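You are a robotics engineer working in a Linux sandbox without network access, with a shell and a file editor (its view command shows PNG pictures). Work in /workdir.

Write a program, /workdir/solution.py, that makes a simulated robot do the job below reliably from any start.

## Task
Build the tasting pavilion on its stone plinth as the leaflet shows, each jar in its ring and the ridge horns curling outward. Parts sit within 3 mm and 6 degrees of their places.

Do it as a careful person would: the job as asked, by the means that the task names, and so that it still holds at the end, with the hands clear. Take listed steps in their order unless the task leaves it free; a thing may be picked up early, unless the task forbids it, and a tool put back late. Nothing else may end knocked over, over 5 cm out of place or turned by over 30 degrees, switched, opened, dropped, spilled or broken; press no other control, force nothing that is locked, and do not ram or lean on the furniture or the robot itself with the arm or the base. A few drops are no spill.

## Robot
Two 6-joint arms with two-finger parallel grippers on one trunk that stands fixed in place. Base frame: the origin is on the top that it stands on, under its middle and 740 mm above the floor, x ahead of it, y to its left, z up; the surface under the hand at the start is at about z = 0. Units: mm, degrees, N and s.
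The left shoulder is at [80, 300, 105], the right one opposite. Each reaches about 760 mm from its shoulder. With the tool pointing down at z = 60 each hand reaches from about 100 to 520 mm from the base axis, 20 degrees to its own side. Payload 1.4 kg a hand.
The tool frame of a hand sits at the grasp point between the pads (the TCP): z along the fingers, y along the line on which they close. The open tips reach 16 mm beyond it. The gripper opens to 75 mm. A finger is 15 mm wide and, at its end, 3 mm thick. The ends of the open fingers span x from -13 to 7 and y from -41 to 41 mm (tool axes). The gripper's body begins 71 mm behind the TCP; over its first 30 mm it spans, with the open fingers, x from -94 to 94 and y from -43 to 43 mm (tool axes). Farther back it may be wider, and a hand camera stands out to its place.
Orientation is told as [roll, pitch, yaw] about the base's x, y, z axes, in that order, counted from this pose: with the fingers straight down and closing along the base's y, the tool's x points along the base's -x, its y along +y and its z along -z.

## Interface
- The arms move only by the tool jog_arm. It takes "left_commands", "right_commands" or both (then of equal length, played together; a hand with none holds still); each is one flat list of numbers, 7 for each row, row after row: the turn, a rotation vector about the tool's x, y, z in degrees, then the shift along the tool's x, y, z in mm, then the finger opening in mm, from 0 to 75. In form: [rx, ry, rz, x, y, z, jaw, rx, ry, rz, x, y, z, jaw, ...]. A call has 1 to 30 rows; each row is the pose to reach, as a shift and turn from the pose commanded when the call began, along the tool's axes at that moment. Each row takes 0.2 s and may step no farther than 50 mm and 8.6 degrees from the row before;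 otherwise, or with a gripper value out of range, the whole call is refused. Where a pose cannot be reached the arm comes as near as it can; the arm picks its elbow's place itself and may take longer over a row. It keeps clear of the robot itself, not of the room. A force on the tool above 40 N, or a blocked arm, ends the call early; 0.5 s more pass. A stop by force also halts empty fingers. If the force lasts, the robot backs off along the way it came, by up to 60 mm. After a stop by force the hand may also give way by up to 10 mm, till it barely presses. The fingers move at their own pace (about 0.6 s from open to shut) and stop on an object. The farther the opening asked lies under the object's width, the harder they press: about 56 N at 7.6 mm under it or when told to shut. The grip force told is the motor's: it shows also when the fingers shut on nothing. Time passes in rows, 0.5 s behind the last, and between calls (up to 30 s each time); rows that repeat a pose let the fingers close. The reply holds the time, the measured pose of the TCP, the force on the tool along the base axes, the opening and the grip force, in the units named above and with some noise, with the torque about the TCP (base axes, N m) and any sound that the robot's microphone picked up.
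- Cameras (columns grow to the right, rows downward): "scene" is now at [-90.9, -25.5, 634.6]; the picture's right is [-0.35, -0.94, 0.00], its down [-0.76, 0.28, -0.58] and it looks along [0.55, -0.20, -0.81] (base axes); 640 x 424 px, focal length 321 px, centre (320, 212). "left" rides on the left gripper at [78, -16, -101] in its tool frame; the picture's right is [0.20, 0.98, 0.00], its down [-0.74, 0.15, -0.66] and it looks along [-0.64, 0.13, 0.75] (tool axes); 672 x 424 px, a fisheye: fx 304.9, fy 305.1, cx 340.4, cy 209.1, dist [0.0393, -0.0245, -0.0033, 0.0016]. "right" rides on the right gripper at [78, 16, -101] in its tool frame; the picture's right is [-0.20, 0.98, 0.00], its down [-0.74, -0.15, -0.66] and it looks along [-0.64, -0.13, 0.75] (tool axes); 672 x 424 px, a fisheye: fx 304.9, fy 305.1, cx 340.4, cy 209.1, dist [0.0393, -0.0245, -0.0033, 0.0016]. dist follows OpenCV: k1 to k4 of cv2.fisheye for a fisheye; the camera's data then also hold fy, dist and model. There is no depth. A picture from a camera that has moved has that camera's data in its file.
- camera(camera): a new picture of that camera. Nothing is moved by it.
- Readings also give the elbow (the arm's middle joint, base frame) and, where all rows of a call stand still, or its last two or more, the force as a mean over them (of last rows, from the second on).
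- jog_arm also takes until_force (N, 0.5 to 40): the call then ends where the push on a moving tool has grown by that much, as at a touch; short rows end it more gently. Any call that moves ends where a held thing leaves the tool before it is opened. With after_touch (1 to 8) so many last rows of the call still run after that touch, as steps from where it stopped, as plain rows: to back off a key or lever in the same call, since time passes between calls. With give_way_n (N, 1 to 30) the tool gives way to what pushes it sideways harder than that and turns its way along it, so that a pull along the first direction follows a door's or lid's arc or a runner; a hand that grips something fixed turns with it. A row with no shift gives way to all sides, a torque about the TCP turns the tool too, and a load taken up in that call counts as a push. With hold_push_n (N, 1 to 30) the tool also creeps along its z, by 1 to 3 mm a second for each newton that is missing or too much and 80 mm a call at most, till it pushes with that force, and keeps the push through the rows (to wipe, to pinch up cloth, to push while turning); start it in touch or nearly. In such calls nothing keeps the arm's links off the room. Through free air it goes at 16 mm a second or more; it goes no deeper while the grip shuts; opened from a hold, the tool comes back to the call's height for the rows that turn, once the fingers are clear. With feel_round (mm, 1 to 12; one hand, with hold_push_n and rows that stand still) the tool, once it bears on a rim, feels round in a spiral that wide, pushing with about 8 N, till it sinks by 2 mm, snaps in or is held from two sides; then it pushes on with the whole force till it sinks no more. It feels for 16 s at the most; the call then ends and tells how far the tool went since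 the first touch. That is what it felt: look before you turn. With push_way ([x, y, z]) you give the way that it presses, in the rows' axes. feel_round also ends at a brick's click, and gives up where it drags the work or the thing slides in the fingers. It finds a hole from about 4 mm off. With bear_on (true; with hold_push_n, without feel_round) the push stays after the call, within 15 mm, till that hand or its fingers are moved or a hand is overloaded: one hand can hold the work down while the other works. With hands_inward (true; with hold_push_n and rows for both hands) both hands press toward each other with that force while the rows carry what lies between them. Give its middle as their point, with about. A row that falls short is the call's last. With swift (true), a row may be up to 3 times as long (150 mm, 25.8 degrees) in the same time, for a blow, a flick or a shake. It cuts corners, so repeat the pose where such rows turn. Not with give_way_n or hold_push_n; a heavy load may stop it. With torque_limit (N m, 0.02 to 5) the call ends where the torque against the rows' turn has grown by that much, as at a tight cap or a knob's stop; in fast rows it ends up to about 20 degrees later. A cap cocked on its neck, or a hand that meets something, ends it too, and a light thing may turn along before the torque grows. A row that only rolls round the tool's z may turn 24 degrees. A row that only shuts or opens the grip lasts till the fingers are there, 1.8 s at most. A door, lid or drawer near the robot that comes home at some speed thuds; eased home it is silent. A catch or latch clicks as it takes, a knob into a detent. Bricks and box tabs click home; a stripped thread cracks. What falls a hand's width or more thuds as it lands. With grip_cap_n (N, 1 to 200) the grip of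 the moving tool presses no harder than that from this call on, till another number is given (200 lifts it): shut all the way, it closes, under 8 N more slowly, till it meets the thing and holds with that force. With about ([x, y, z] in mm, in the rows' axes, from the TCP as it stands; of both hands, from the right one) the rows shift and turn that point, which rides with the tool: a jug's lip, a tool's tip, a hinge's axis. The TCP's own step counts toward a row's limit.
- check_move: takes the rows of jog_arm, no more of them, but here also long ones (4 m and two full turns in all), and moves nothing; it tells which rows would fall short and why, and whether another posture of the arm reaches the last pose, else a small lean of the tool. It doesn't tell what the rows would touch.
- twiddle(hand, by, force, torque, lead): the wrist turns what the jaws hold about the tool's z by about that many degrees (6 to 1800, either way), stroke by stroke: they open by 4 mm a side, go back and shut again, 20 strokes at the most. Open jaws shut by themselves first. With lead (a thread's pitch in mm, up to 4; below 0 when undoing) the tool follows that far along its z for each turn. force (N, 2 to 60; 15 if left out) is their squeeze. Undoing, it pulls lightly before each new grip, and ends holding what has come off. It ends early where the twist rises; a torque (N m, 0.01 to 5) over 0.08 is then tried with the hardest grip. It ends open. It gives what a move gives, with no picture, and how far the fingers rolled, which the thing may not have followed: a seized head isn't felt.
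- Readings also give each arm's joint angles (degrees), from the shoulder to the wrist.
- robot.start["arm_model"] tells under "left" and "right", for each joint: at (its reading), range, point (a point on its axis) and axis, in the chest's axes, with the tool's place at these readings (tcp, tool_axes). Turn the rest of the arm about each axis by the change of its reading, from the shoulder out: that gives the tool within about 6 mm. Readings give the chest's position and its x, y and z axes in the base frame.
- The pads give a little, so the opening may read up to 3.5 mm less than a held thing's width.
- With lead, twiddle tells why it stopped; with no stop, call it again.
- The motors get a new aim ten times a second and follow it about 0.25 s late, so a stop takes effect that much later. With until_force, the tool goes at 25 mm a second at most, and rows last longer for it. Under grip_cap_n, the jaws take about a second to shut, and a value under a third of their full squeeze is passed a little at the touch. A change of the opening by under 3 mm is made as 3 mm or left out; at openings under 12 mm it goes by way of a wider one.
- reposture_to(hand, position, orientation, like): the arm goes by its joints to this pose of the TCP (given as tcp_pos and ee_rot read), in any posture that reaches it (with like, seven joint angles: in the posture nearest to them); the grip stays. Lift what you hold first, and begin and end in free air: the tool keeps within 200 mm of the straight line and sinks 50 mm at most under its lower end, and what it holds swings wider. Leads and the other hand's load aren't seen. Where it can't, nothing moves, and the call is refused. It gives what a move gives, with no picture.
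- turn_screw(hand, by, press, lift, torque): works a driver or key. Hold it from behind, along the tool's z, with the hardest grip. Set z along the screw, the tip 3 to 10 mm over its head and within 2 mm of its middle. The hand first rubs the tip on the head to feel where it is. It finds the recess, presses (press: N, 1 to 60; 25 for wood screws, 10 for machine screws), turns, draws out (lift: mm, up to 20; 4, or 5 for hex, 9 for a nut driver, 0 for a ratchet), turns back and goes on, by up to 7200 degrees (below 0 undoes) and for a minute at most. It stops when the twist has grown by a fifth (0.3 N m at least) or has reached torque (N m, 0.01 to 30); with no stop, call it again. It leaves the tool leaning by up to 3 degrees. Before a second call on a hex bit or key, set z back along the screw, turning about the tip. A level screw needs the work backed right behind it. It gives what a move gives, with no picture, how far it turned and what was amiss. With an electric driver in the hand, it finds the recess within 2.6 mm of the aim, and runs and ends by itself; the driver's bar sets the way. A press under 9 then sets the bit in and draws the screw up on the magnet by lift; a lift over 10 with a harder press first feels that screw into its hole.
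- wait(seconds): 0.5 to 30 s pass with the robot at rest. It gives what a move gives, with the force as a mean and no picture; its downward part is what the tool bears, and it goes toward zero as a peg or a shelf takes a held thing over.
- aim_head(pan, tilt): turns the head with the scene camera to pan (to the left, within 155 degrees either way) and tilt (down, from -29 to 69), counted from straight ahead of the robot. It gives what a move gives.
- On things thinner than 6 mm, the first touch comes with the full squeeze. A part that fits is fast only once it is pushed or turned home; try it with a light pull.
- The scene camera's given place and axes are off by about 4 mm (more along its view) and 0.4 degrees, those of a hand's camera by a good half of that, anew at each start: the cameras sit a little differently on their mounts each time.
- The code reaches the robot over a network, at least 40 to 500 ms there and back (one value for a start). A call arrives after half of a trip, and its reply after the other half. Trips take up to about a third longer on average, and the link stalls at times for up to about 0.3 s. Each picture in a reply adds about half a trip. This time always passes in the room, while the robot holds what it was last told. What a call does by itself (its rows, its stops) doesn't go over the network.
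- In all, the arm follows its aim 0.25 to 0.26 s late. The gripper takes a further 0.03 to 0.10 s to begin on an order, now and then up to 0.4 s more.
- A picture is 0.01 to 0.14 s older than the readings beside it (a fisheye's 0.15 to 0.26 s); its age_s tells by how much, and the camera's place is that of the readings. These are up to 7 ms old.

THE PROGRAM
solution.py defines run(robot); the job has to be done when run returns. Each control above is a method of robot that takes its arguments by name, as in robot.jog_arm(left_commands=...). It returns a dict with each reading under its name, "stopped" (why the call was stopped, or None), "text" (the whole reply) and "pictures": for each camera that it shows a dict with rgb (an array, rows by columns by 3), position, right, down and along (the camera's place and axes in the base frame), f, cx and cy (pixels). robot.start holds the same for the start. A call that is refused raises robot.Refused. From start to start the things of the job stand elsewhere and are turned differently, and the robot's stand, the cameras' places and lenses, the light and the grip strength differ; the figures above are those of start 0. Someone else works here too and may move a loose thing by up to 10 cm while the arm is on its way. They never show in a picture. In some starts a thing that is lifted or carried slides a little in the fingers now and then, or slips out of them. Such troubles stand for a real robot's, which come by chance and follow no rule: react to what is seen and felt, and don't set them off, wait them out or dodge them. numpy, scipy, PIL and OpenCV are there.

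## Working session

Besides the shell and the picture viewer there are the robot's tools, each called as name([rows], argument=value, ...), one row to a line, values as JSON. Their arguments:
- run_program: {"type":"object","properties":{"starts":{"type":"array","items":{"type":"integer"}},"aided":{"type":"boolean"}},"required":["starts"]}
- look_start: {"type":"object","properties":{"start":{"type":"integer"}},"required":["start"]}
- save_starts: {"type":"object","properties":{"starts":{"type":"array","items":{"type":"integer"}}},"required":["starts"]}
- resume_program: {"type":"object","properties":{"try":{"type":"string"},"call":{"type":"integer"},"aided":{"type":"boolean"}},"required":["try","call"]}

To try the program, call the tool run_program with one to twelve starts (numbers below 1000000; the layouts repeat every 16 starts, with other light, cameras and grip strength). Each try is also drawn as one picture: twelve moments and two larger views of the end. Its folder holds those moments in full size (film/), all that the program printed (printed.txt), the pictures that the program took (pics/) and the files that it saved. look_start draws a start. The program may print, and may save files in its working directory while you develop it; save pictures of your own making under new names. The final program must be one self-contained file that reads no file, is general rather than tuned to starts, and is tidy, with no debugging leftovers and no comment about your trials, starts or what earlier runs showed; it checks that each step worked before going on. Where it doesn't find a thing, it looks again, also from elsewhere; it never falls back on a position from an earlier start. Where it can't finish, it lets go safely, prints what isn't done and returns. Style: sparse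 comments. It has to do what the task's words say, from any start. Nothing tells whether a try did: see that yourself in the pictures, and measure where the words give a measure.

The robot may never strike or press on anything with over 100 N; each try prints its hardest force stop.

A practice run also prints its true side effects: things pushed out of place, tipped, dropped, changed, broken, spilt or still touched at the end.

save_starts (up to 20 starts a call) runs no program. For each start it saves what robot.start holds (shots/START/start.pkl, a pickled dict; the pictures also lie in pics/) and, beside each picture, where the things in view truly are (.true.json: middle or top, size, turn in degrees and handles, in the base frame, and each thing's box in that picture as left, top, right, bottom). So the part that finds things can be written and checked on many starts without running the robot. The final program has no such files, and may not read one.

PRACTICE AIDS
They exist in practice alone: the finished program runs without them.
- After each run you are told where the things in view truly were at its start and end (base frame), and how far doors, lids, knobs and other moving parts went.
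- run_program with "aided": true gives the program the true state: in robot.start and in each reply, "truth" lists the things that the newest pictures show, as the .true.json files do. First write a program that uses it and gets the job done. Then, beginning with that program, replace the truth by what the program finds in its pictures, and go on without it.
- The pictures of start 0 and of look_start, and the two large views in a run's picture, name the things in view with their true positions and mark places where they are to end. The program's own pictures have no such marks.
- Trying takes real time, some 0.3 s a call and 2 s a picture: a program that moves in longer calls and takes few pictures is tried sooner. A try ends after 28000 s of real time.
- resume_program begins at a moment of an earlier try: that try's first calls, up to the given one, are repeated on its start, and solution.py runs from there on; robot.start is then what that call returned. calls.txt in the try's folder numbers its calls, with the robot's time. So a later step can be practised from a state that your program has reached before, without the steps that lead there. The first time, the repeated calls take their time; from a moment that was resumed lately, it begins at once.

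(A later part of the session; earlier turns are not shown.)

```bash
cd /workdir; ls; ls src dev; wc -l src/*; cat mk.sh; cat rs.sh; ls runs | tail -20
```

```text
dev
mk.sh
mont.py
pics
rs.sh
runs
shots
solution.py
src
start0
v
dev:
aik.py
all6.sh
ba.py
brief.sh
built.py
cal0.pkl
calx.pkl
cam.py
cams.pkl
cams3.pkl
ck.py
core.py
e1.py
e2.py
e3.py
ed.py
ex.py
f1.pkl
f1.py
f2.py
f3.pkl
f3.py
f4.py
f5.py
f6.py
fit.py
full.py
g1.py
g2.py
g3.py
g4.py
g5.py
g6.py
g7.py
g8.py
g9.py
grip.pkl
j1.py
k1.py
k2.py
kin.py
lib.py
mont.py
p1.py
p2.py
p3.py
p4.py
p5.py
p6.py
pars.py
part.sh
parts0.py
parts1.py
parts2.py
rack.pkl
rec.py
resume.py
shape.py
short.sh
t.py
t1.py
t10.py
t2.py
t3.py
t4.py
t5.py
t6.py
t7.py
t8.py
t9.py
u1.py
u2.py
u3.py
u4.py
u5.py
u6.py
v1.py
w1.py
x1.py
x2.py
z.py

src:
a_geometry.py
b_parts.py
c_robot.py
d_vision.py
e_world.py
f_plan.py
g_act.py
h_build.py
  209 src/a_geometry.py
  185 src/b_parts.py
  258 src/c_robot.py
  331 src/d_vision.py
  168 src/e_world.py
  278 src/f_plan.py
  111 src/g_act.py
  379 src/h_build.py
 1919 total
#!/bin/bash
cd /workdir; cat src/[a-z]_*.py dev/rec.py dev/$1.py > solution.py; python -m pyflakes solution.py 2>/dev/null | head; python -c "import solution"
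#!/bin/bash
# rs.sh RUNDIR CALL
cd /workdir; ./mk.sh resume; python - <<P >> solution.py
import base64,zlib
print('CALL = $2\nCHECKPOINT = %r' % base64.b85encode(zlib.compress(open('runs/$1/ck_$2.pkl','rb').read())).decode())
P
ls -la solution.py
014_start1
014_start2
015_start1
015_start11
015_start12
015_start14
015_start15
015_start2
015_start3
015_start4
015_start5
015_start6
015_start8
015_start9
016_start1
016_start15
016_start18
016_start19
016_start20
016_start27
```

```bash
cd /workdir; cat src/a_*.py src/b_*.py
```

```text
"""Builds the tasting pavilion.

Models of the parts are fitted to the pictures; a Kalman filter learns the errors of the arms and
cameras from the same fits. Grips and paths are planned against those models.
Units: mm and degrees. Poses are 4x4 matrices, small motions are (shift, rotation vector).
"""
import itertools
from collections import Counter
from contextlib import suppress

import cv2
import numpy as np
from scipy.linalg import block_diag
from scipy.spatial import ConvexHull
from scipy.spatial.distance import cdist
from scipy.spatial.transform import Rotation

X, Y, Z = 0, 1, 2
SAME = np.eye(4)
DOWN = np.diag([-1., 1., -1., 1.])
norm = np.linalg.norm
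RANDOM = np.random.default_rng(0)


class Trouble(Exception):
    """A step did not work and may be tried again."""


class Missing(Trouble):
    """A thing is not where it was believed to be."""

    def __init__(self, body):
        super().__init__(f'the {body.kind} is not where it was')
        self.body = body


class NoPath(Trouble):
    """The arm has no free way to a posture."""


class Jammed(Trouble):
    """A part did not go into its seat."""


class Lost(Trouble):
    """There is no way to go on."""


# ---------------------------------------------------------------- geometry

def shift(x=0., y=0., z=0.):
    p = np.stack(np.broadcast_arrays(x, y, z), -1)
    T = np.tile(SAME, p.shape[:-1] + (1, 1))
    T[..., :3, 3] = p
    return T


def turn(axis, angle):
    a = np.radians(np.asarray(angle, float))
    T = np.tile(SAME, a.shape + (1, 1))
    i, j = (axis + 1) % 3, (axis + 2) % 3
    T[..., i, i] = T[..., j, j] = np.cos(a)
    T[..., j, i] = np.sin(a)
    T[..., i, j] = -T[..., j, i]
    return T


def inv(T):
    out = np.array(T)
    out[..., :3, :3] = np.swapaxes(T[..., :3, :3], -1, -2)
    out[..., :3, 3:] = -out[..., :3, :3] @ T[..., :3, 3:]
    return out


def carry(T, points):
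    return points @ np.swapaxes(T[..., :3, :3], -1, -2) + T[..., None, :3, 3]


def place_of(T):
    return T[..., :3, 3]


def motion(d):
    d = np.asarray(d, float)
    T = shift(d[..., 0], d[..., 1], d[..., 2])
    T[..., :3, :3] = Rotation.from_rotvec(d[..., 3:], degrees=True).as_matrix()
    return T


def amount(T):
    return np.concatenate([place_of(T), Rotation.from_matrix(T[..., :3, :3]).as_rotvec(degrees=True)], -1)


def adjoint(T):
    R = T[:3, :3]
    return np.block([[R, np.radians(np.cross(place_of(T), R.T).T)], [np.zeros((3, 3)), R]])


def spread(sd, T=SAME):
    """Covariance of a small motion whose independent parts are given in the frame T."""
    A = adjoint(T) * sd
    return A @ A.T


def unit(v):
    return v / (norm(v, axis=-1, keepdims=True) + 1e-9)


def pointing(heading, tilt):
    """Tool turned from straight down toward a heading, with the camera on the lower side."""
    return turn(Z, heading) @ turn(Y, -np.asarray(tilt)) @ DOWN


# ---------------------------------------------------------------- shapes

def rect(a, b, z, x=0., y=0.):
    return [(x + i * a / 2, y + j * b / 2, z) for i, j in ((-1, -1), (1, -1), (1, 1), (-1, 1))]


def circle(d, z, x=0., y=0., n=24):
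    r = d / 2 * (1 + (np.pi / n) ** 2 / 3)
    return [(x + r * np.cos(t), y + r * np.sin(t), z) for t in np.arange(n) * 2 * np.pi / n]


def plate(outline, thick, x=0.):
    return [[(x + s * thick / 2, y, z) for y, z in outline] for s in (-1, 1)]


class Loft:
    """Rings joined by faces. The rings in `plain` show no edges; a loft of no colour doesn't show at all."""

    def __init__(self, colour, rings, caps=True, plain=(), solid=True):
        self.colour, self.rings, self.caps, self.plain = colour, np.array(rings, float), caps, plain
        self.points = self.rings.reshape(-1, 3)
        self.planes = None
        if solid:
            facets = ConvexHull(self.points).equations[:, :3]
            normals = unit(np.unique(np.vstack([facets, np.eye(3), -np.eye(3)]).round(2) + 0., axis=0))
            self.planes = normals.T, (self.points @ normals.T).max(0)
        self.low, self.high = self.points.min(0), self.points.max(0)

    def faces(self):
        m, n = self.rings.shape[:2]
        out = [[a * n + i, a * n + (i + 1) % n, (a + 1) * n + (i + 1) % n, (a + 1) * n + i]
               for a in range(m - 1) for i in range(n)]
        return out + ([list(range(n))[::-1], list(range((m - 1) * n, m * n))] if self.caps else [])


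class Shape:
    def __init__(self, lofts, gap=2.5):
        self.lofts = lofts
        self.corners = np.vstack([loft.points for loft in lofts])
        self.low, self.high = self.corners.min(0), self.corners.max(0)
        self.middle, self.radius = (self.low + self.high) / 2, norm(self.high - self.low) / 2
        triangles, colours, samples = [], [], []
        for loft in (loft for loft in lofts if loft.colour):
            V, n, sides = loft.points, loft.rings.shape[1], {}
            for face in loft.faces():
                normal = unit(np.cross(V[face], np.roll(V[face], -1, 0)).sum(0))
                for a, b in zip(face, face[1:] + face[:1]):
                    sides.setdefault((min(a, b), max(a, b)), []).append(normal)
                triangles += [V[[face[0], a, b]] for a, b in zip(face[1:], face[2:])]
                colours += [loft.colour] * (len(face) - 2)
            for (a, b), normals in sides.items():
                if a // n in loft.plain and b // n in loft.plain:
                    continue
                count = max(1, round(norm(V[b] - V[a]) / gap))
                step = (V[b] - V[a]) / count
                samples += [(V[a] + (i + .5) * step, step, normals[0], normals[-1]) for i in range(count)]
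        self.triangles = T = np.array(triangles)
        self.edge, self.along, self.left, self.right = np.array(samples).transpose(1, 0, 2)
        bend = (self.left * self.right).sum(1)
        self.sharp = (bend < .85) | (self.left == self.right).all(1)
        area = np.cross(T[:, 1] - T[:, 0], T[:, 2] - T[:, 0])
        chosen = RANDOM.choice(len(T), 400, p=norm(area, axis=1) / norm(area, axis=1).sum())
        self.skin = np.einsum('ij,ijk->ik', RANDOM.dirichlet([1.5] * 3, 400), T[chosen])
        self.facing, self.colour = unit(area[chosen]), np.array(colours)[chosen]
        cloud = np.vstack([self.corners, self.edge, self.skin])
        self.cloud = cloud[np.unique((cloud // 9).astype(int), axis=0, return_index=True)[1]]

    def hides(self, eye, points, slack):
        out = np.zeros(len(points), bool)
        far = norm(points - eye, axis=1)
        rays, centre = (points - eye) / far[:, None], self.middle - eye
        depth = rays @ centre
        near = np.flatnonzero((centre @ centre - depth ** 2 < self.radius ** 2) & (depth - self.radius < far))
        if len(near):
            T = self.triangles - eye
            normal = np.cross(T[:, 1] - T[:, 0], T[:, 2] - T[:, 0])
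            offset = (normal * T[:, 0]).sum(1)
            T, normal, offset = T[offset < 0], normal[offset < 0], offset[offset < 0]
            hit = (rays[near] @ normal.T) * (far[near, None] - slack) < offset
            for a in range(3):
                hit &= rays[near] @ np.cross(T[:, a], T[:, (a + 1) % 3]).T < 0
            out[near] = hit.any(1)
        return out

    def distance(self, points, within):
        """Distance of each point from the solid, a little short near edges and cut off at `within`."""
        out = np.array(np.broadcast_to(within, len(points)), float)
        box = np.maximum(self.low - points, points - self.high).max(1)
        near = np.flatnonzero(box < out)
        for loft in self.lofts if len(near) else ():
            if loft.planes:
                i = near[np.maximum(loft.low - points[near], points[near] - loft.high).max(1) < out[near]]
                out[i] = np.minimum(out[i], (points[i] @ loft.planes[0] - loft.planes[1]).max(1))
        return out


# ---------------------------------------------------------------- the kit

SLAB = 20.
HALL = 12.5
SOCKETS = [(HALL + i * 48, j * 70) for i in (1, -1) for j in (-1, 1)]
POST_SEATS = [shift(25, y, 10) for y in (-90, -30, 30, 90)]
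HORN_SEATS = [shift(-25, y, 10) for y in (-100, -45)]
SIGN_SEAT = shift(-28, 60, 10)
RACKED = {'post': (POST_SEATS, 20), 'horn': (HORN_SEATS, 11), 'sign': ([SIGN_SEAT], 8)}
SHOULDER = 115.
EAVE, POCKET, RIDGE = 21.6, 49.1, 63.2


def cup(colour, outer, mouth, z, x=0., y=0., taper=0., solid=True):
    (a, b), (c, d), (foot, top) = outer, mouth, z
    rings = [(a + taper, b + taper, foot), (a, b, top), (c, d, top), (c - 2.5, d - 2.5, top - 3), (c - 2.5, d - 2.5, foot)]
    return Loft(colour, [rect(*ring, x, y) for ring in rings], False, (3, 4), solid)


def beam(colour, length, reach):
    holes = [Loft('hole', [circle(8.85, z, 0, y, 16) for z in (.09, 11.91)], False, solid=False)
             for y in (-reach, reach)]
    return [Loft(colour, [rect(17.95, length, .1), rect(17.95, length, 11.9)])] + holes


def jar(colour):
    return [Loft(colour, [circle(44.2, 51.8), circle(44.2, 62.9)]),
            Loft('glass', [circle(43.4, 0), circle(43.4, 51.8)], plain=(0, 1))]


SHAPES = {name: Shape(lofts) for name, lofts in {
    'plinth': [Loft('stone', [rect(194.6, 249.5, 3), rect(194.6, 249.5, 19.25)]),
               cup('teak', (15.05, 100), (7.8, 93.2), (SLAB, 30.2), -82.4)]
    + [cup('sand', (26.2, 26.2), (19.35, 19.35), (SLAB, 42.2), x, y, 5.65) for x, y in SOCKETS]
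    + [Loft('gold', [circle(d, z, HALL, y) for d, z in ((53.6, SLAB), (53.6, 27.1), (47.3, 27.1), (47.3, SLAB))], False)
       for y in (-27, 27)],
    'rack': [Loft('pine', [rect(89.4, 249.3, .5), rect(89.4, 249.3, 8.9)]),
             cup('pine', (18, 102.1), (7.8, 93.2), (10, 17.8), *SIGN_SEAT[:2, 3])]
    + [cup('pine', (30.1, 30.1), (19.9, 19.9), (10, 30), *T[:2, 3]) for T in POST_SEATS]
    + [cup('pine', (20.1, 20.1), (11.65, 11.65), (10, 21), *T[:2, 3]) for T in HORN_SEATS],
    'leaflet': [Loft('paper', [[(-96.5, y, 0), (42, y, 265), (96.5, y, 0)] for y in (-210, 210)])],
    'red jar': jar('red'),
    'green jar': jar('green'),
    'post': [Loft('teak', [rect(16.1, 16.1, 0), rect(16.1, 16.1, SHOULDER)]),
             Loft('teak', [circle(d, z, n=12) for d, z in ((7.9, SHOULDER), (7.9, 134.5), (3.4, 138.6))], plain=(1,))],
    'long beam': beam('teak', 189.8, 70),
    'short beam': beam('pine', 145.7, 48),
    'wide roof': [Loft('tile', [rect(176, 223.8, EAVE), rect(176, 223.8, 24.8), rect(50.1, 92, 46.5)]),
                  Loft('teak', [rect(69, 113, 0), rect(75, 119, 6), rect(75, 119, EAVE)], plain=(2,)),
                  cup('teak', (50.1, 92), (29.8, 63.6), (46.5, 61.2), solid=False)]
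    + [Loft(None, [rect(a, b, z, s * x, s * y) for z in (46, 61)])
       for a, b, x, y in ((10, 92, 20, 0), (50, 14, 0, 39)) for s in (-1, 1)],
    'steep roof': [Loft('tile', [rect(61.6, 103.8, 12.1), rect(61.6, 103.8, 15.2), rect(16, 66.5, 61.6)]),
                   Loft('teak', [rect(21, 55, 0), rect(25, 59, 3), rect(25, 59, 12.1)], plain=(2,)),
                   Loft('teak', [rect(16, 64, 61.6), rect(16, 64, 74.2)])]
    + [Loft('hole', [rect(11.6, 11.6, z, 0, y) for z in (74.21, 64)], False, (1,), False) for y in (-24, 24)],
    'horn': [Loft('gold', plate([(-4, 0), (4, 0), (4, 11), (6.1, 11), (6.1, 20), (-.8, 27.6), (-9.8, 32.8), (-16.3, 32),
                                 (-8.6, 22), (-6.1, 11), (-4, 11)], 8))],
    'sign': [Loft('teal', plate([(-44.9, 0), (44.9, 0), (44.9, 37.8), (0, 50), (-44.9, 37.8)], 5)),
             Loft('paper', plate([(-42, 11), (42, 11), (42, 36), (-42, 36)], 5.2), solid=False)],
}.items()}


class Grip:
    """A pose of the tool on a part."""

    def __init__(self, pose, width, opening, cost=0.):
        self.pose, self.width, self.opening, self.cost = pose, width, opening, cost


PADS = shift(-2, 0, 8)


def pinch(pad, heading, tilt, width, gap, cost, cant=0.):
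    """A grip told by where the middle of the fingertips goes."""
    pose = shift(*pad) @ turn(X, cant) @ pointing(heading, tilt) @ inv(PADS)
    return Grip(pose, width, min(width + 2 * gap, 75.), cost)


def above(floor, tilt):
    """Height of the fingertips' middle at which their lowest corner just clears a floor."""
    return floor + 2 + 8 * np.cos(np.radians(tilt)) + (9 if tilt > 0 else 11) * abs(np.sin(np.radians(tilt)))


def beam_grips(offsets):
    return [pinch((0, y, above(0, tilt)), 90, tilt, 18, 8, abs(y) / 30 + abs(tilt - 12) / 14)
            for y in offsets for tilt in (-20, -10, 0, 10, 20, 28, 35)]


def horn_grip(side, tilt, depth=1., cant=40):
    """Across the horn: one pad flat on its sloping back, the other's lowest corner under its curl."""
    t = np.radians(tilt)
    pad = (side * (8 * np.cos(t) - 6 * np.sin(t) + depth), 11, 18 + 8 * np.sin(t) + 6 * np.cos(t))
    return pinch(carry(turn(X, cant), np.array([pad]))[0], 90 - 90 * side, tilt, 13, 6, 3 + (1 - depth) / 2, cant)


JAR_GRIPS = [pinch((0, 0, 50), 0, tilt, 44, 5, abs(tilt - 25) / 15) for tilt in (0, 15, 25, 35, 45, 52)]
GRIPS = {
    'red jar': JAR_GRIPS,
    'green jar': JAR_GRIPS,
    'post': [pinch((3 * np.sin(np.radians(tilt)), 0, z), 0, tilt, 16, 9, abs(tilt - 35) / 15 + abs(z - 85) / 20)
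             for z in (72, 85, 100) for tilt in (10, 22, 35, 45, 55, 65)]
    + [pinch((8 - above(0, tilt - 90), 0, z), 0, tilt, 16, 9, 5) for z in (72, 95) for tilt in (56, 65, 78, 90)],
    'long beam': beam_grips((-70, -50, -25, 0, 25, 50, 70)),
    'short beam': beam_grips((-45, -22, 0, 22, 45)),
    'wide roof': [pinch((0, 39.2, above(49, tilt)), heading, tilt, 14, 8, abs(tilt - 24) / 10)
                  for heading in (0, 180) for tilt in (20, 24, 28)]
    + [pinch((0, 0, above(46, tilt)), 90, tilt, 50, 8, abs(tilt - 10) / 15) for tilt in (0, 15, 28, 38)],
    'steep roof': [pinch((0, 0, above(60, tilt)), 0, tilt, 65, 5, abs(tilt - 35) / 20) for tilt in (20, 35, 42, 50)]
    + [pinch((0, y, above(59, tilt)), 90, tilt, 16, 9, abs(tilt - 15) / 20 + abs(y) / 8)
       for y in (0, 20) for tilt in (-15, 0, 7, 15, 30, 45, 58)],
    'horn': [pinch((0, -3, above(13, tilt)), heading, tilt, 8, 6, abs(tilt - 15) / 20)
             for heading in (90, -90) for tilt in (0, 15, 30, 42)]
    + [horn_grip(side, tilt) for side in (1, -1) for tilt in (25, 35, 42, 48, 54, 62)]
    + [horn_grip(side, tilt, 1.2 - 13 * np.cos(np.radians(tilt))) for side in (1, -1) for tilt in (62, 68, 76, 90)],
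    'sign': [pinch((0, y, above(26 - abs(y) / 5, tilt)), 90, tilt, 5, 7, abs(tilt - 10) / 20 + abs(y) / 25)
             for y in (-30, 0, 30) for tilt in (-45, -30, -15, 0, 15, 28, 40, 50)],
}
# How often a part fits onto itself in a full turn, and how far it may be tipped while it is carried.
FOLDS = {'red jar': 24, 'green jar': 24, 'post': 4, 'horn': 1}
TIPPING = {'red jar': 35, 'green jar': 35, 'wide roof': 30}
FLAT = turn(Y, 90)
LYING = {'horn': [FLAT, turn(X, 180) @ FLAT, turn(X, 69), turn(X, -90)], 'post': [FLAT], 'sign': [FLAT],
         'red jar': [FLAT], 'green jar': [FLAT], 'long beam': [FLAT], 'short beam': [FLAT]}


def rests(kind):
    """The ways in which a thing can lie on the table, each with the range of turns that look different."""
    shape, out = SHAPES[kind], []
    if kind not in RACKED:
        out.append((SAME, {'leaflet': (-45, 45), 'plinth': (0, 360), 'rack': (0, 360)}.get(kind, (0, 360 // FOLDS.get(kind, 2)))))
    for T in LYING.get(kind, ()):
        middle, floor = carry(T, shape.middle[None])[0], carry(T, shape.corners)[:, 2].min()
        out.append((shift(-middle[0], -middle[1], -floor) @ T, (0, 180 if 'beam' in kind else 360)))
    return out


class Seat:
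    """A place for a part, left by lifting it by `depth`. It may lean toward the robot on the way."""

    def __init__(self, parent, local, depth, leans=(0,)):
        self.parent, self.local, self.depth, self.leans = parent, local, depth, leans
        self.rest, self.cost = self, 0.

    def pose(self):
        return self.parent.pose() @ self.local if self.parent else self.local

    def way(self, lean, heights):
        """Poses of the part at these heights above where it is let go."""
        heights, T = np.asarray(heights, float), self.pose()
        axes = (self.parent.pose() if self.parent else SAME) * (1, 1, 1, 0) + shift(*place_of(T)) * (0, 0, 0, 1)
        return axes @ shift(z=heights) @ turn(Y, -lean * np.clip(heights / self.depth, 0, 1)) @ inv(axes) @ T

    def last(self, lean, tool, opening):
        """Where the open hand is before it draws back; `tool` is its pose on the part."""
        return self.pose() @ tool


class Slot(Seat):
    """The eave leaves no room for an upright hand: the part goes in leaning, then a finger sets it upright."""

    def way(self, lean, heights):
        return self.pose() @ shift(.9, 0, 5) @ turn(Y, -lean) @ shift(z=heights)

    def last(self, lean, tool, opening):
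        tips = carry(tool, np.array([[-6, 0, 14], [6, 0, 14]]))[:, 2].min()
        lean = lean + 11
        across = opening / 2 * np.cos(np.radians(lean)) - 2.5
        return self.pose() @ shift(across, 0, tips + 5) @ turn(Y, -lean) @ shift(z=-tips) @ tool


class Tipple(Seat):
    """A part that is held by its top and bottom is let go on an edge, leaning so far that it lies down."""

    def __init__(self, rest, hinge):
        super().__init__(None, rest.local, 12, (45,))
        self.rest, self.hinge, self.cost = rest, hinge, 4.

    def way(self, lean, heights):
        return self.hinge @ shift(z=np.add(heights, 1.5)) @ turn(Y, -lean) @ inv(self.hinge) @ self.local

    def last(self, lean, tool, opening):
        return self.hinge @ shift(22) @ inv(self.hinge) @ self.way(lean, 0.) @ tool
```

```bash
cd /workdir; cat src/f_*.py
```

```text
# ---------------------------------------------------------------- planning

MARGIN = 16.
HOVER, RUN_UP = 4., 9.
CRUISE = 88.
LEG = 3.
PARKS = {'right': np.array([-110., 5, 50, 75, 90, 0]), 'left': np.array([95., -15, 70, 75, 90, 0])}


def between(a, b, step):
    count = max(1, int(np.ceil(abs(b - a).max() / step)))
    return a + (b - a) * np.arange(1, count + 1)[:, None] / count


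class Hold:
    """One way for an arm to have a part at a seat. `exit` is the shift that takes the open hand clear."""

    def __init__(self, arm, grip, fold, seat, lean, cost):
        self.arm, self.grip, self.fold = arm, grip, fold
        self.seat, self.lean, self.cost = seat, lean, cost
        self.exit = None

    def tool(self, heights=0.):
        return self.seat.way(self.lean, heights) @ self.fold @ self.grip.pose

    def last(self):
        return self.seat.last(self.lean, self.fold @ self.grip.pose, self.grip.opening)

    def clear(self, share=1.):
        return self.last() @ shift(*self.exit * share)


class Planner:
    def __init__(self, world):
        self.world, self.failures = world, Counter()

    def clearance(self, arm, q, opening, without=(), load=None, within=MARGIN + 8, fingers=True, alone=False):
        """Least distance from everything at each row of joint angles; load is (shape, pose in the tool).

        With `alone`, the other arm counts as parked.
        """
        world, q, other = self.world, np.atleast_2d(q), self.world.other(arm)
        if not len(q):
            return np.zeros(0)
        column, upper, *groups = arm.spheres(q, opening)
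        if not fingers:
            groups[-1] = groups[-1][0][:, -len(arm.hand):], groups[-1][1][-len(arm.hand):]
        if load:
            groups.append((carry(arm.pose(q) @ load[1], load[0].cloud), np.zeros(len(load[0].cloud))))
        centres = np.concatenate([c for c, _ in groups + [upper]], 1)
        radii = np.concatenate([r for _, r in groups + [upper]])
        out = np.minimum(centres[..., 2], world.wall() - centres[..., 0]) - radii
        gaps = world.gap(centres.reshape(-1, 3), np.tile(radii + within, len(q)), (*without, arm.held))
        out = np.minimum(out, gaps.reshape(out.shape) - radii).min(1)
        few = np.flatnonzero((radii > 14) | (np.arange(len(radii)) % 5 == 0))
        centres, radii = centres[:, few], radii[few]
        others = [(MAST[:, :3], MAST[:, 3])] + other.spheres(PARKS[other.name] if alone else None)
        points, sizes = (np.concatenate(part) for part in zip(*others))
        some = (sizes > 14) | (np.arange(len(sizes)) % 12 == 0)
        apart = cdist(centres.reshape(-1, 3), points[some]) - sizes[some]
        out = np.minimum(out, (apart.min(1).reshape(len(q), -1) - radii).min(1) - 6)
        hand = slice(np.searchsorted(few, len(groups[0][1])), np.searchsorted(few, sum(len(r) for _, r in groups)))
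        for points, sizes in column, upper:
            apart = norm(centres[:, hand, None] - points[:, None], axis=3) - sizes - radii[hand, None]
            out = np.minimum(out, apart.min((1, 2)))
        return np.minimum(out, within)

    def path(self, arm, goal, opening, margin=MARGIN):
        """Joint angles that lead to the goal; the margin shrinks near ends that lie close to something."""
        body = arm.held
        load = body and (body.shape, body.local)
        ends = np.array([arm.q, goal])
        tips, tight = place_of(arm.pose(ends)), self.clearance(arm, ends, opening, load=load)
        upright = np.cos(np.radians(TIPPING.get(body.kind, 180))) if body else -1
        if body:
            upright = min(upright, (arm.pose(ends) @ body.local)[:, 2, 2].min() - .05)

        def lowest(T):
            return np.minimum(T[:, 2, 3], carry(T @ body.local, body.shape.corners)[..., 2].min(1) if body else np.inf)

        floors = lowest(arm.pose(ends)) - 14
        least = min(arm.angles(arm.chain(ends)[5])[1].min(), 3) - .5

        def free(q):
            for part in (q[::4], q) if len(q) > 8 else (q,):
                T = arm.pose(part)
                away = cdist(place_of(T), tips)
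                need = np.minimum((np.minimum(tight - .5, tight * .7) + .15 * away).min(1), margin)
                if arm.angles(arm.chain(part)[5])[1].min() < least or body and (T @ body.local)[:, 2, 2].min() < upright:
                    return False
                ramps = floors + .6 * cdist(T[:, :2, 3], tips[:, :2])
                if (lowest(T) < np.minimum(ramps.min(1), CRUISE)).any():
                    return False
                if (self.clearance(arm, part, opening, load=load, within=margin + 1) < need).any():
                    return False
            return True

        def joined(a, b):
            return free(between(a, b, 1.3))

        if joined(*ends):
            return list(ends)
        trees = [[[end]] for end in ends]
        for tree in trees:
            T = arm.pose(tree[0][0])
            for back, up, tilt in (0, 40, 0), (0, 110, 15), (45, 15, 0), (30, 70, 20):
                wrist = place_of(T @ shift(-44, 0, -166)) - (60, 300 * arm.side, 0)
                raised = motion([0, 0, up, *(tilt * unit(np.array([wrist[1], -wrist[0], 0])))])
                q, room = arm.solve(shift(*place_of(T)) @ raised @ shift(*-place_of(T)) @ T @ shift(z=-back))
                if room > 1 and joined(tree[0][0], q):
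                    tree.append(tree[0] + [q])
        for a, b in itertools.product(*trees):
            if joined(a[-1], b[-1]):
                return self.shorten(a + b[::-1], joined)
        for attempt in range(500):
            q = ends[0] + (ends[1] - ends[0]) * RANDOM.random() + RANDOM.normal((0, -10, -6, 0, 0, 0), min(8 + attempt / 6, 22))
            q = q.clip(*(arm.limits + (6, -6)).T).clip((-999, -45, 35, -99, 35, -999), (999, 99, 999, 99, 145, 999))
            if not free(q[None]):
                continue
            links = []
            for tree in trees:
                for branch in sorted(tree, key=lambda b: norm(b[-1] - q))[:2]:
                    if joined(branch[-1], q):
                        tree.append(branch + [q])
                        links.append(tree[-1])
                        break
            if len(links) == 2:
                return self.shorten(links[0] + links[1][-2::-1], joined)
        raise NoPath('no free path')

    @staticmethod
    def shorten(path, joined):
        out, i = [path[0]], 0
        while i < len(path) - 1:
            i = next(j for j in range(len(path) - 1, i, -1) if j == i + 1 or joined(path[i], path[j]))
            out.append(path[i])
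        for i, share in itertools.product(range(1, len(out) - 1), (.4, .2)):
            q = out[i] + share * ((out[i - 1] + out[i + 1]) / 2 - out[i])
            if joined(out[i - 1], q) and joined(q, out[i + 1]):
                out[i] = q
        return out

    def holds(self, body, seats, hands):
        """For each seat and each (arm, grip) in `hands`, the holds that the joints can reach, cheapest first."""
        count = FOLDS.get(body.kind, 2)
        folds = turn(Z, np.arange(count) * 360 / count)
        ways = [(k, lean) for k, seat in enumerate(seats) for lean in seat.leans]
        poses = np.array([seats[k].way(lean, [0, seats[k].depth + HOVER + RUN_UP]) for k, lean in ways])
        tipples, out = np.array([isinstance(seats[k], Tipple) for k, _ in ways]), {}
        for j, (arm, grip) in enumerate(hands):
            q, room = arm.angles(poses[:, None] @ folds[:, None] @ grip.pose, arm.error[arm.JOINTS])
            room = room.min(-1)
            room[tipples[:, None] & (abs((poses[:, :1] @ folds @ grip.pose)[..., 2, 1]) < .6)] = -1
            room[carry(poses[:, :1] @ folds @ grip.pose, arm.hull)[..., 2].min(-1) < (-5 if grip is body.grip else 0)] = -1
            awkward = (abs(q[..., 0, 4] - 90) + abs(q[..., 0, 5]) / 3) / 60
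            for i, f in zip(*np.nonzero(room > (.3 if grip is body.grip else 1.5))):
                k, lean = ways[i]
                cost = grip.cost + seats[k].cost + 12 / max(room[i, f], 1) + (lean - seats[k].leans[0]) / 3
                cost += awkward[i, f] + 2 * self.failures[arm, grip]
                out.setdefault((k, j), []).append(Hold(arm, grip, folds[f], seats[k], lean, cost))
        return {key: sorted(holds, key=lambda hold: hold.cost) for key, holds in out.items()}

    def check(self, body, hold):
        """Adds to the cost where the hand has little room at the seat or on its way out."""
        saved = body.parent, body.local
        body.parent, body.local = None, hold.seat.pose()
        hold.exit = np.zeros(3)
        hold.cost += self.tightness(body, hold)
        body.parent, body.local = saved

    def tightness(self, body, hold):
        arm, opening, last = hold.arm, hold.grip.opening, hold.last()
        q, room = arm.solve(np.array([last, *hold.tool(np.linspace(0, hold.seat.depth + HOVER + RUN_UP, 4))]))
        least = -.5 if hold.grip is body.grip else 1
        tips = min(self.clearance(arm, q, opening, [body], within=3., alone=True).min(), least)
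        if room.min() < least or tips < (-4 if hold.grip is body.grip else least):
            return np.inf
        slack = self.clearance(arm, q[:2], opening, [body], within=12., fingers=False, alone=True).min()
        if slack < least:
            return np.inf
        up, back, lengths, best = last[2, :3], -np.eye(3)[2], np.arange(6, 55, 6), 0
        for way in unit(np.array([back, up + back, up, up * up[2] + back, (-1, 0, -1), (-1, 0, -.3)])):
            q, room = arm.solve(last @ shift(*np.outer(way, lengths)))
            gaps = self.clearance(arm, q, opening, within=MARGIN, alone=True)
            usable = np.cumprod((room > least) & (gaps > tips)) * (np.minimum(gaps, 8) + lengths / 20) * (lengths > 15)
            if usable.max() > best + .3:
                best, hold.exit = usable.max(), way * lengths[usable.argmax()]
            if best > 10:
                break
        return 8 / max(slack, .5) + max(0, 9 - best) / 2 + 2 * (least - tips) if best > 5 else np.inf

    def route(self, body, goals):
        """The cheapest holds (take, give, take, give, ...) that lead to a goal, straight or by way of stops.

        Of a part that is in a hand already, the first take is None.
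        """
        hands = [(arm, grip) for arm in self.world.arms for grip in GRIPS[body.kind]]
        if isinstance(body.parent, Arm):
            hands.append((body.parent, body.grip))
        best = None
        for detour in False, True:
            seats = [body.seat()] + goals + (self.stops(body) if detour else [])
            holds = {(k, j): options for (k, j), options in self.holds(body, seats, hands).items()
                     if k or not isinstance(body.parent, Arm)}
            ends = np.array([0 if seat in goals else np.inf for seat in seats])
            best = self.cheapest(body, holds, ends, [seats.index(seat.rest) for seat in seats], len(hands), best)
            if best and best[0] < 20:
                break
        if best is None:
            raise Trouble(f'no way to move the {body.kind}')
        return best[1]

    def cheapest(self, body, holds, ends, after, hands, best):
        """Checks the holds of the cheapest chain from the first seat to an end, until one chain stands.

        A part that is let go at seat k is taken up again at seat after[k].
        """
        cost, held = np.full((len(ends), hands), np.inf), isinstance(body.parent, Arm)
        for key, options in holds.items():
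            cost[key] = options[0].cost
        for _ in range(1500):
            togo = [ends]
            for _ in range(3):
                onward = (cost + togo[-1][:, None]).min(0)
                togo.append(np.minimum(togo[-1], (cost + onward).min(1)[after] + LEG))
            total = onward[-1] + LEG if held else togo[-1][0]
            if total >= (best[0] if best else np.inf):
                break
            keys, seat = [], 0
            for ahead in togo[-2::-1]:
                if ends[seat]:
                    onward = (cost + ahead[:, None]).min(0)
                    hand = hands - 1 if held and not keys else (cost[seat] + onward).argmin()
                    keys += [(seat, hand), ((cost[:, hand] + ahead).argmin(), hand)]
                    seat = after[keys[-1][0]]
            fresh = [key for key in keys[-1:] + keys if key in holds and holds[key][0].exit is None]
            if not fresh:
                return total, [holds[key][0] if key in holds else None for key in keys]
            options = holds[fresh[0]]
            options[0].cost -= 1
            self.check(body, options[0])
            options.sort(key=lambda hold: hold.cost)
            cost[fresh[0]] = options[0].cost
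        return best

    def stops(self, body, away=0.):
        """Places where a part can wait for another grip, at least `away` from the plinth's middle."""
        world, out = self.world, []
        if body.kind in RACKED:
            places, depth = RACKED[body.kind]
            taken = [place_of(b.local) for b in world.bodies if b.parent is world.rack and b is not body]
            out += [Seat(world.rack, T @ turn(Z, yaw), depth) for yaw in range(0, 360, 90 if body.kind == 'horn' else 360)
                    for T in places if all(norm(place_of(T) - p) > 10 for p in taken)]
        for rest, period in rests(body.kind)[:2 if body.kind == 'horn' else 1]:
            spots = np.array([shift(x, y) @ turn(Z, yaw)
                              for x in range(140, 600, 40) for y in range(-600, 240, 40) for yaw in range(*period, 15)])
            cloud = carry(rest, body.shape.cloud)
            outline = carry(spots, cloud[cloud[:, 2] < 25][::3])
            gaps = world.gap(outline.reshape(-1, 3), 42., [body]).reshape(len(spots), -1).min(1)
            bases = cdist(outline.reshape(-1, 3), [(60, y, 0) for y in (-380, -300, -220, 220, 300)] + [(0, 0, 0)])
            ok = gaps > (40 if body.kind == 'horn' else 20)
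            ok &= (bases.reshape(len(spots), -1).min(1) > 75) & world.on_table(outline).all(1)
            ok &= norm(place_of(spots) - place_of(world.plinth.pose()), axis=1) > away
            for spot in RANDOM.permutation(spots[ok])[:500]:
                out.append(Seat(None, spot @ rest, 12))
                if body.kind == 'horn' or 'beam' in body.kind and abs(body.pose()[2, 2]) < .8:
                    out.append(Tipple(out[-1], spot @ shift(cloud[:, 0].min())))
        return out

    def vantages(self, arm, point, distances, headings=range(-180, 180, 15), tilts=range(0, 100, 12)):
        """Joint angles, with the eye's pose, from which the hand's camera sees a point clear of the fingers."""
        sight = unit(MOUNTS[arm.name][:3, :3] @ (0, -.2, 1))
        T = np.array([shift(*point) @ pointing(h, t) @ shift(*-(place_of(MOUNTS[arm.name]) + d * sight))
                      for d in distances for h in headings for t in tilts])
        q, room = arm.solve(T)
        return q[room > 7], (T @ MOUNTS[arm.name])[room > 7]
```

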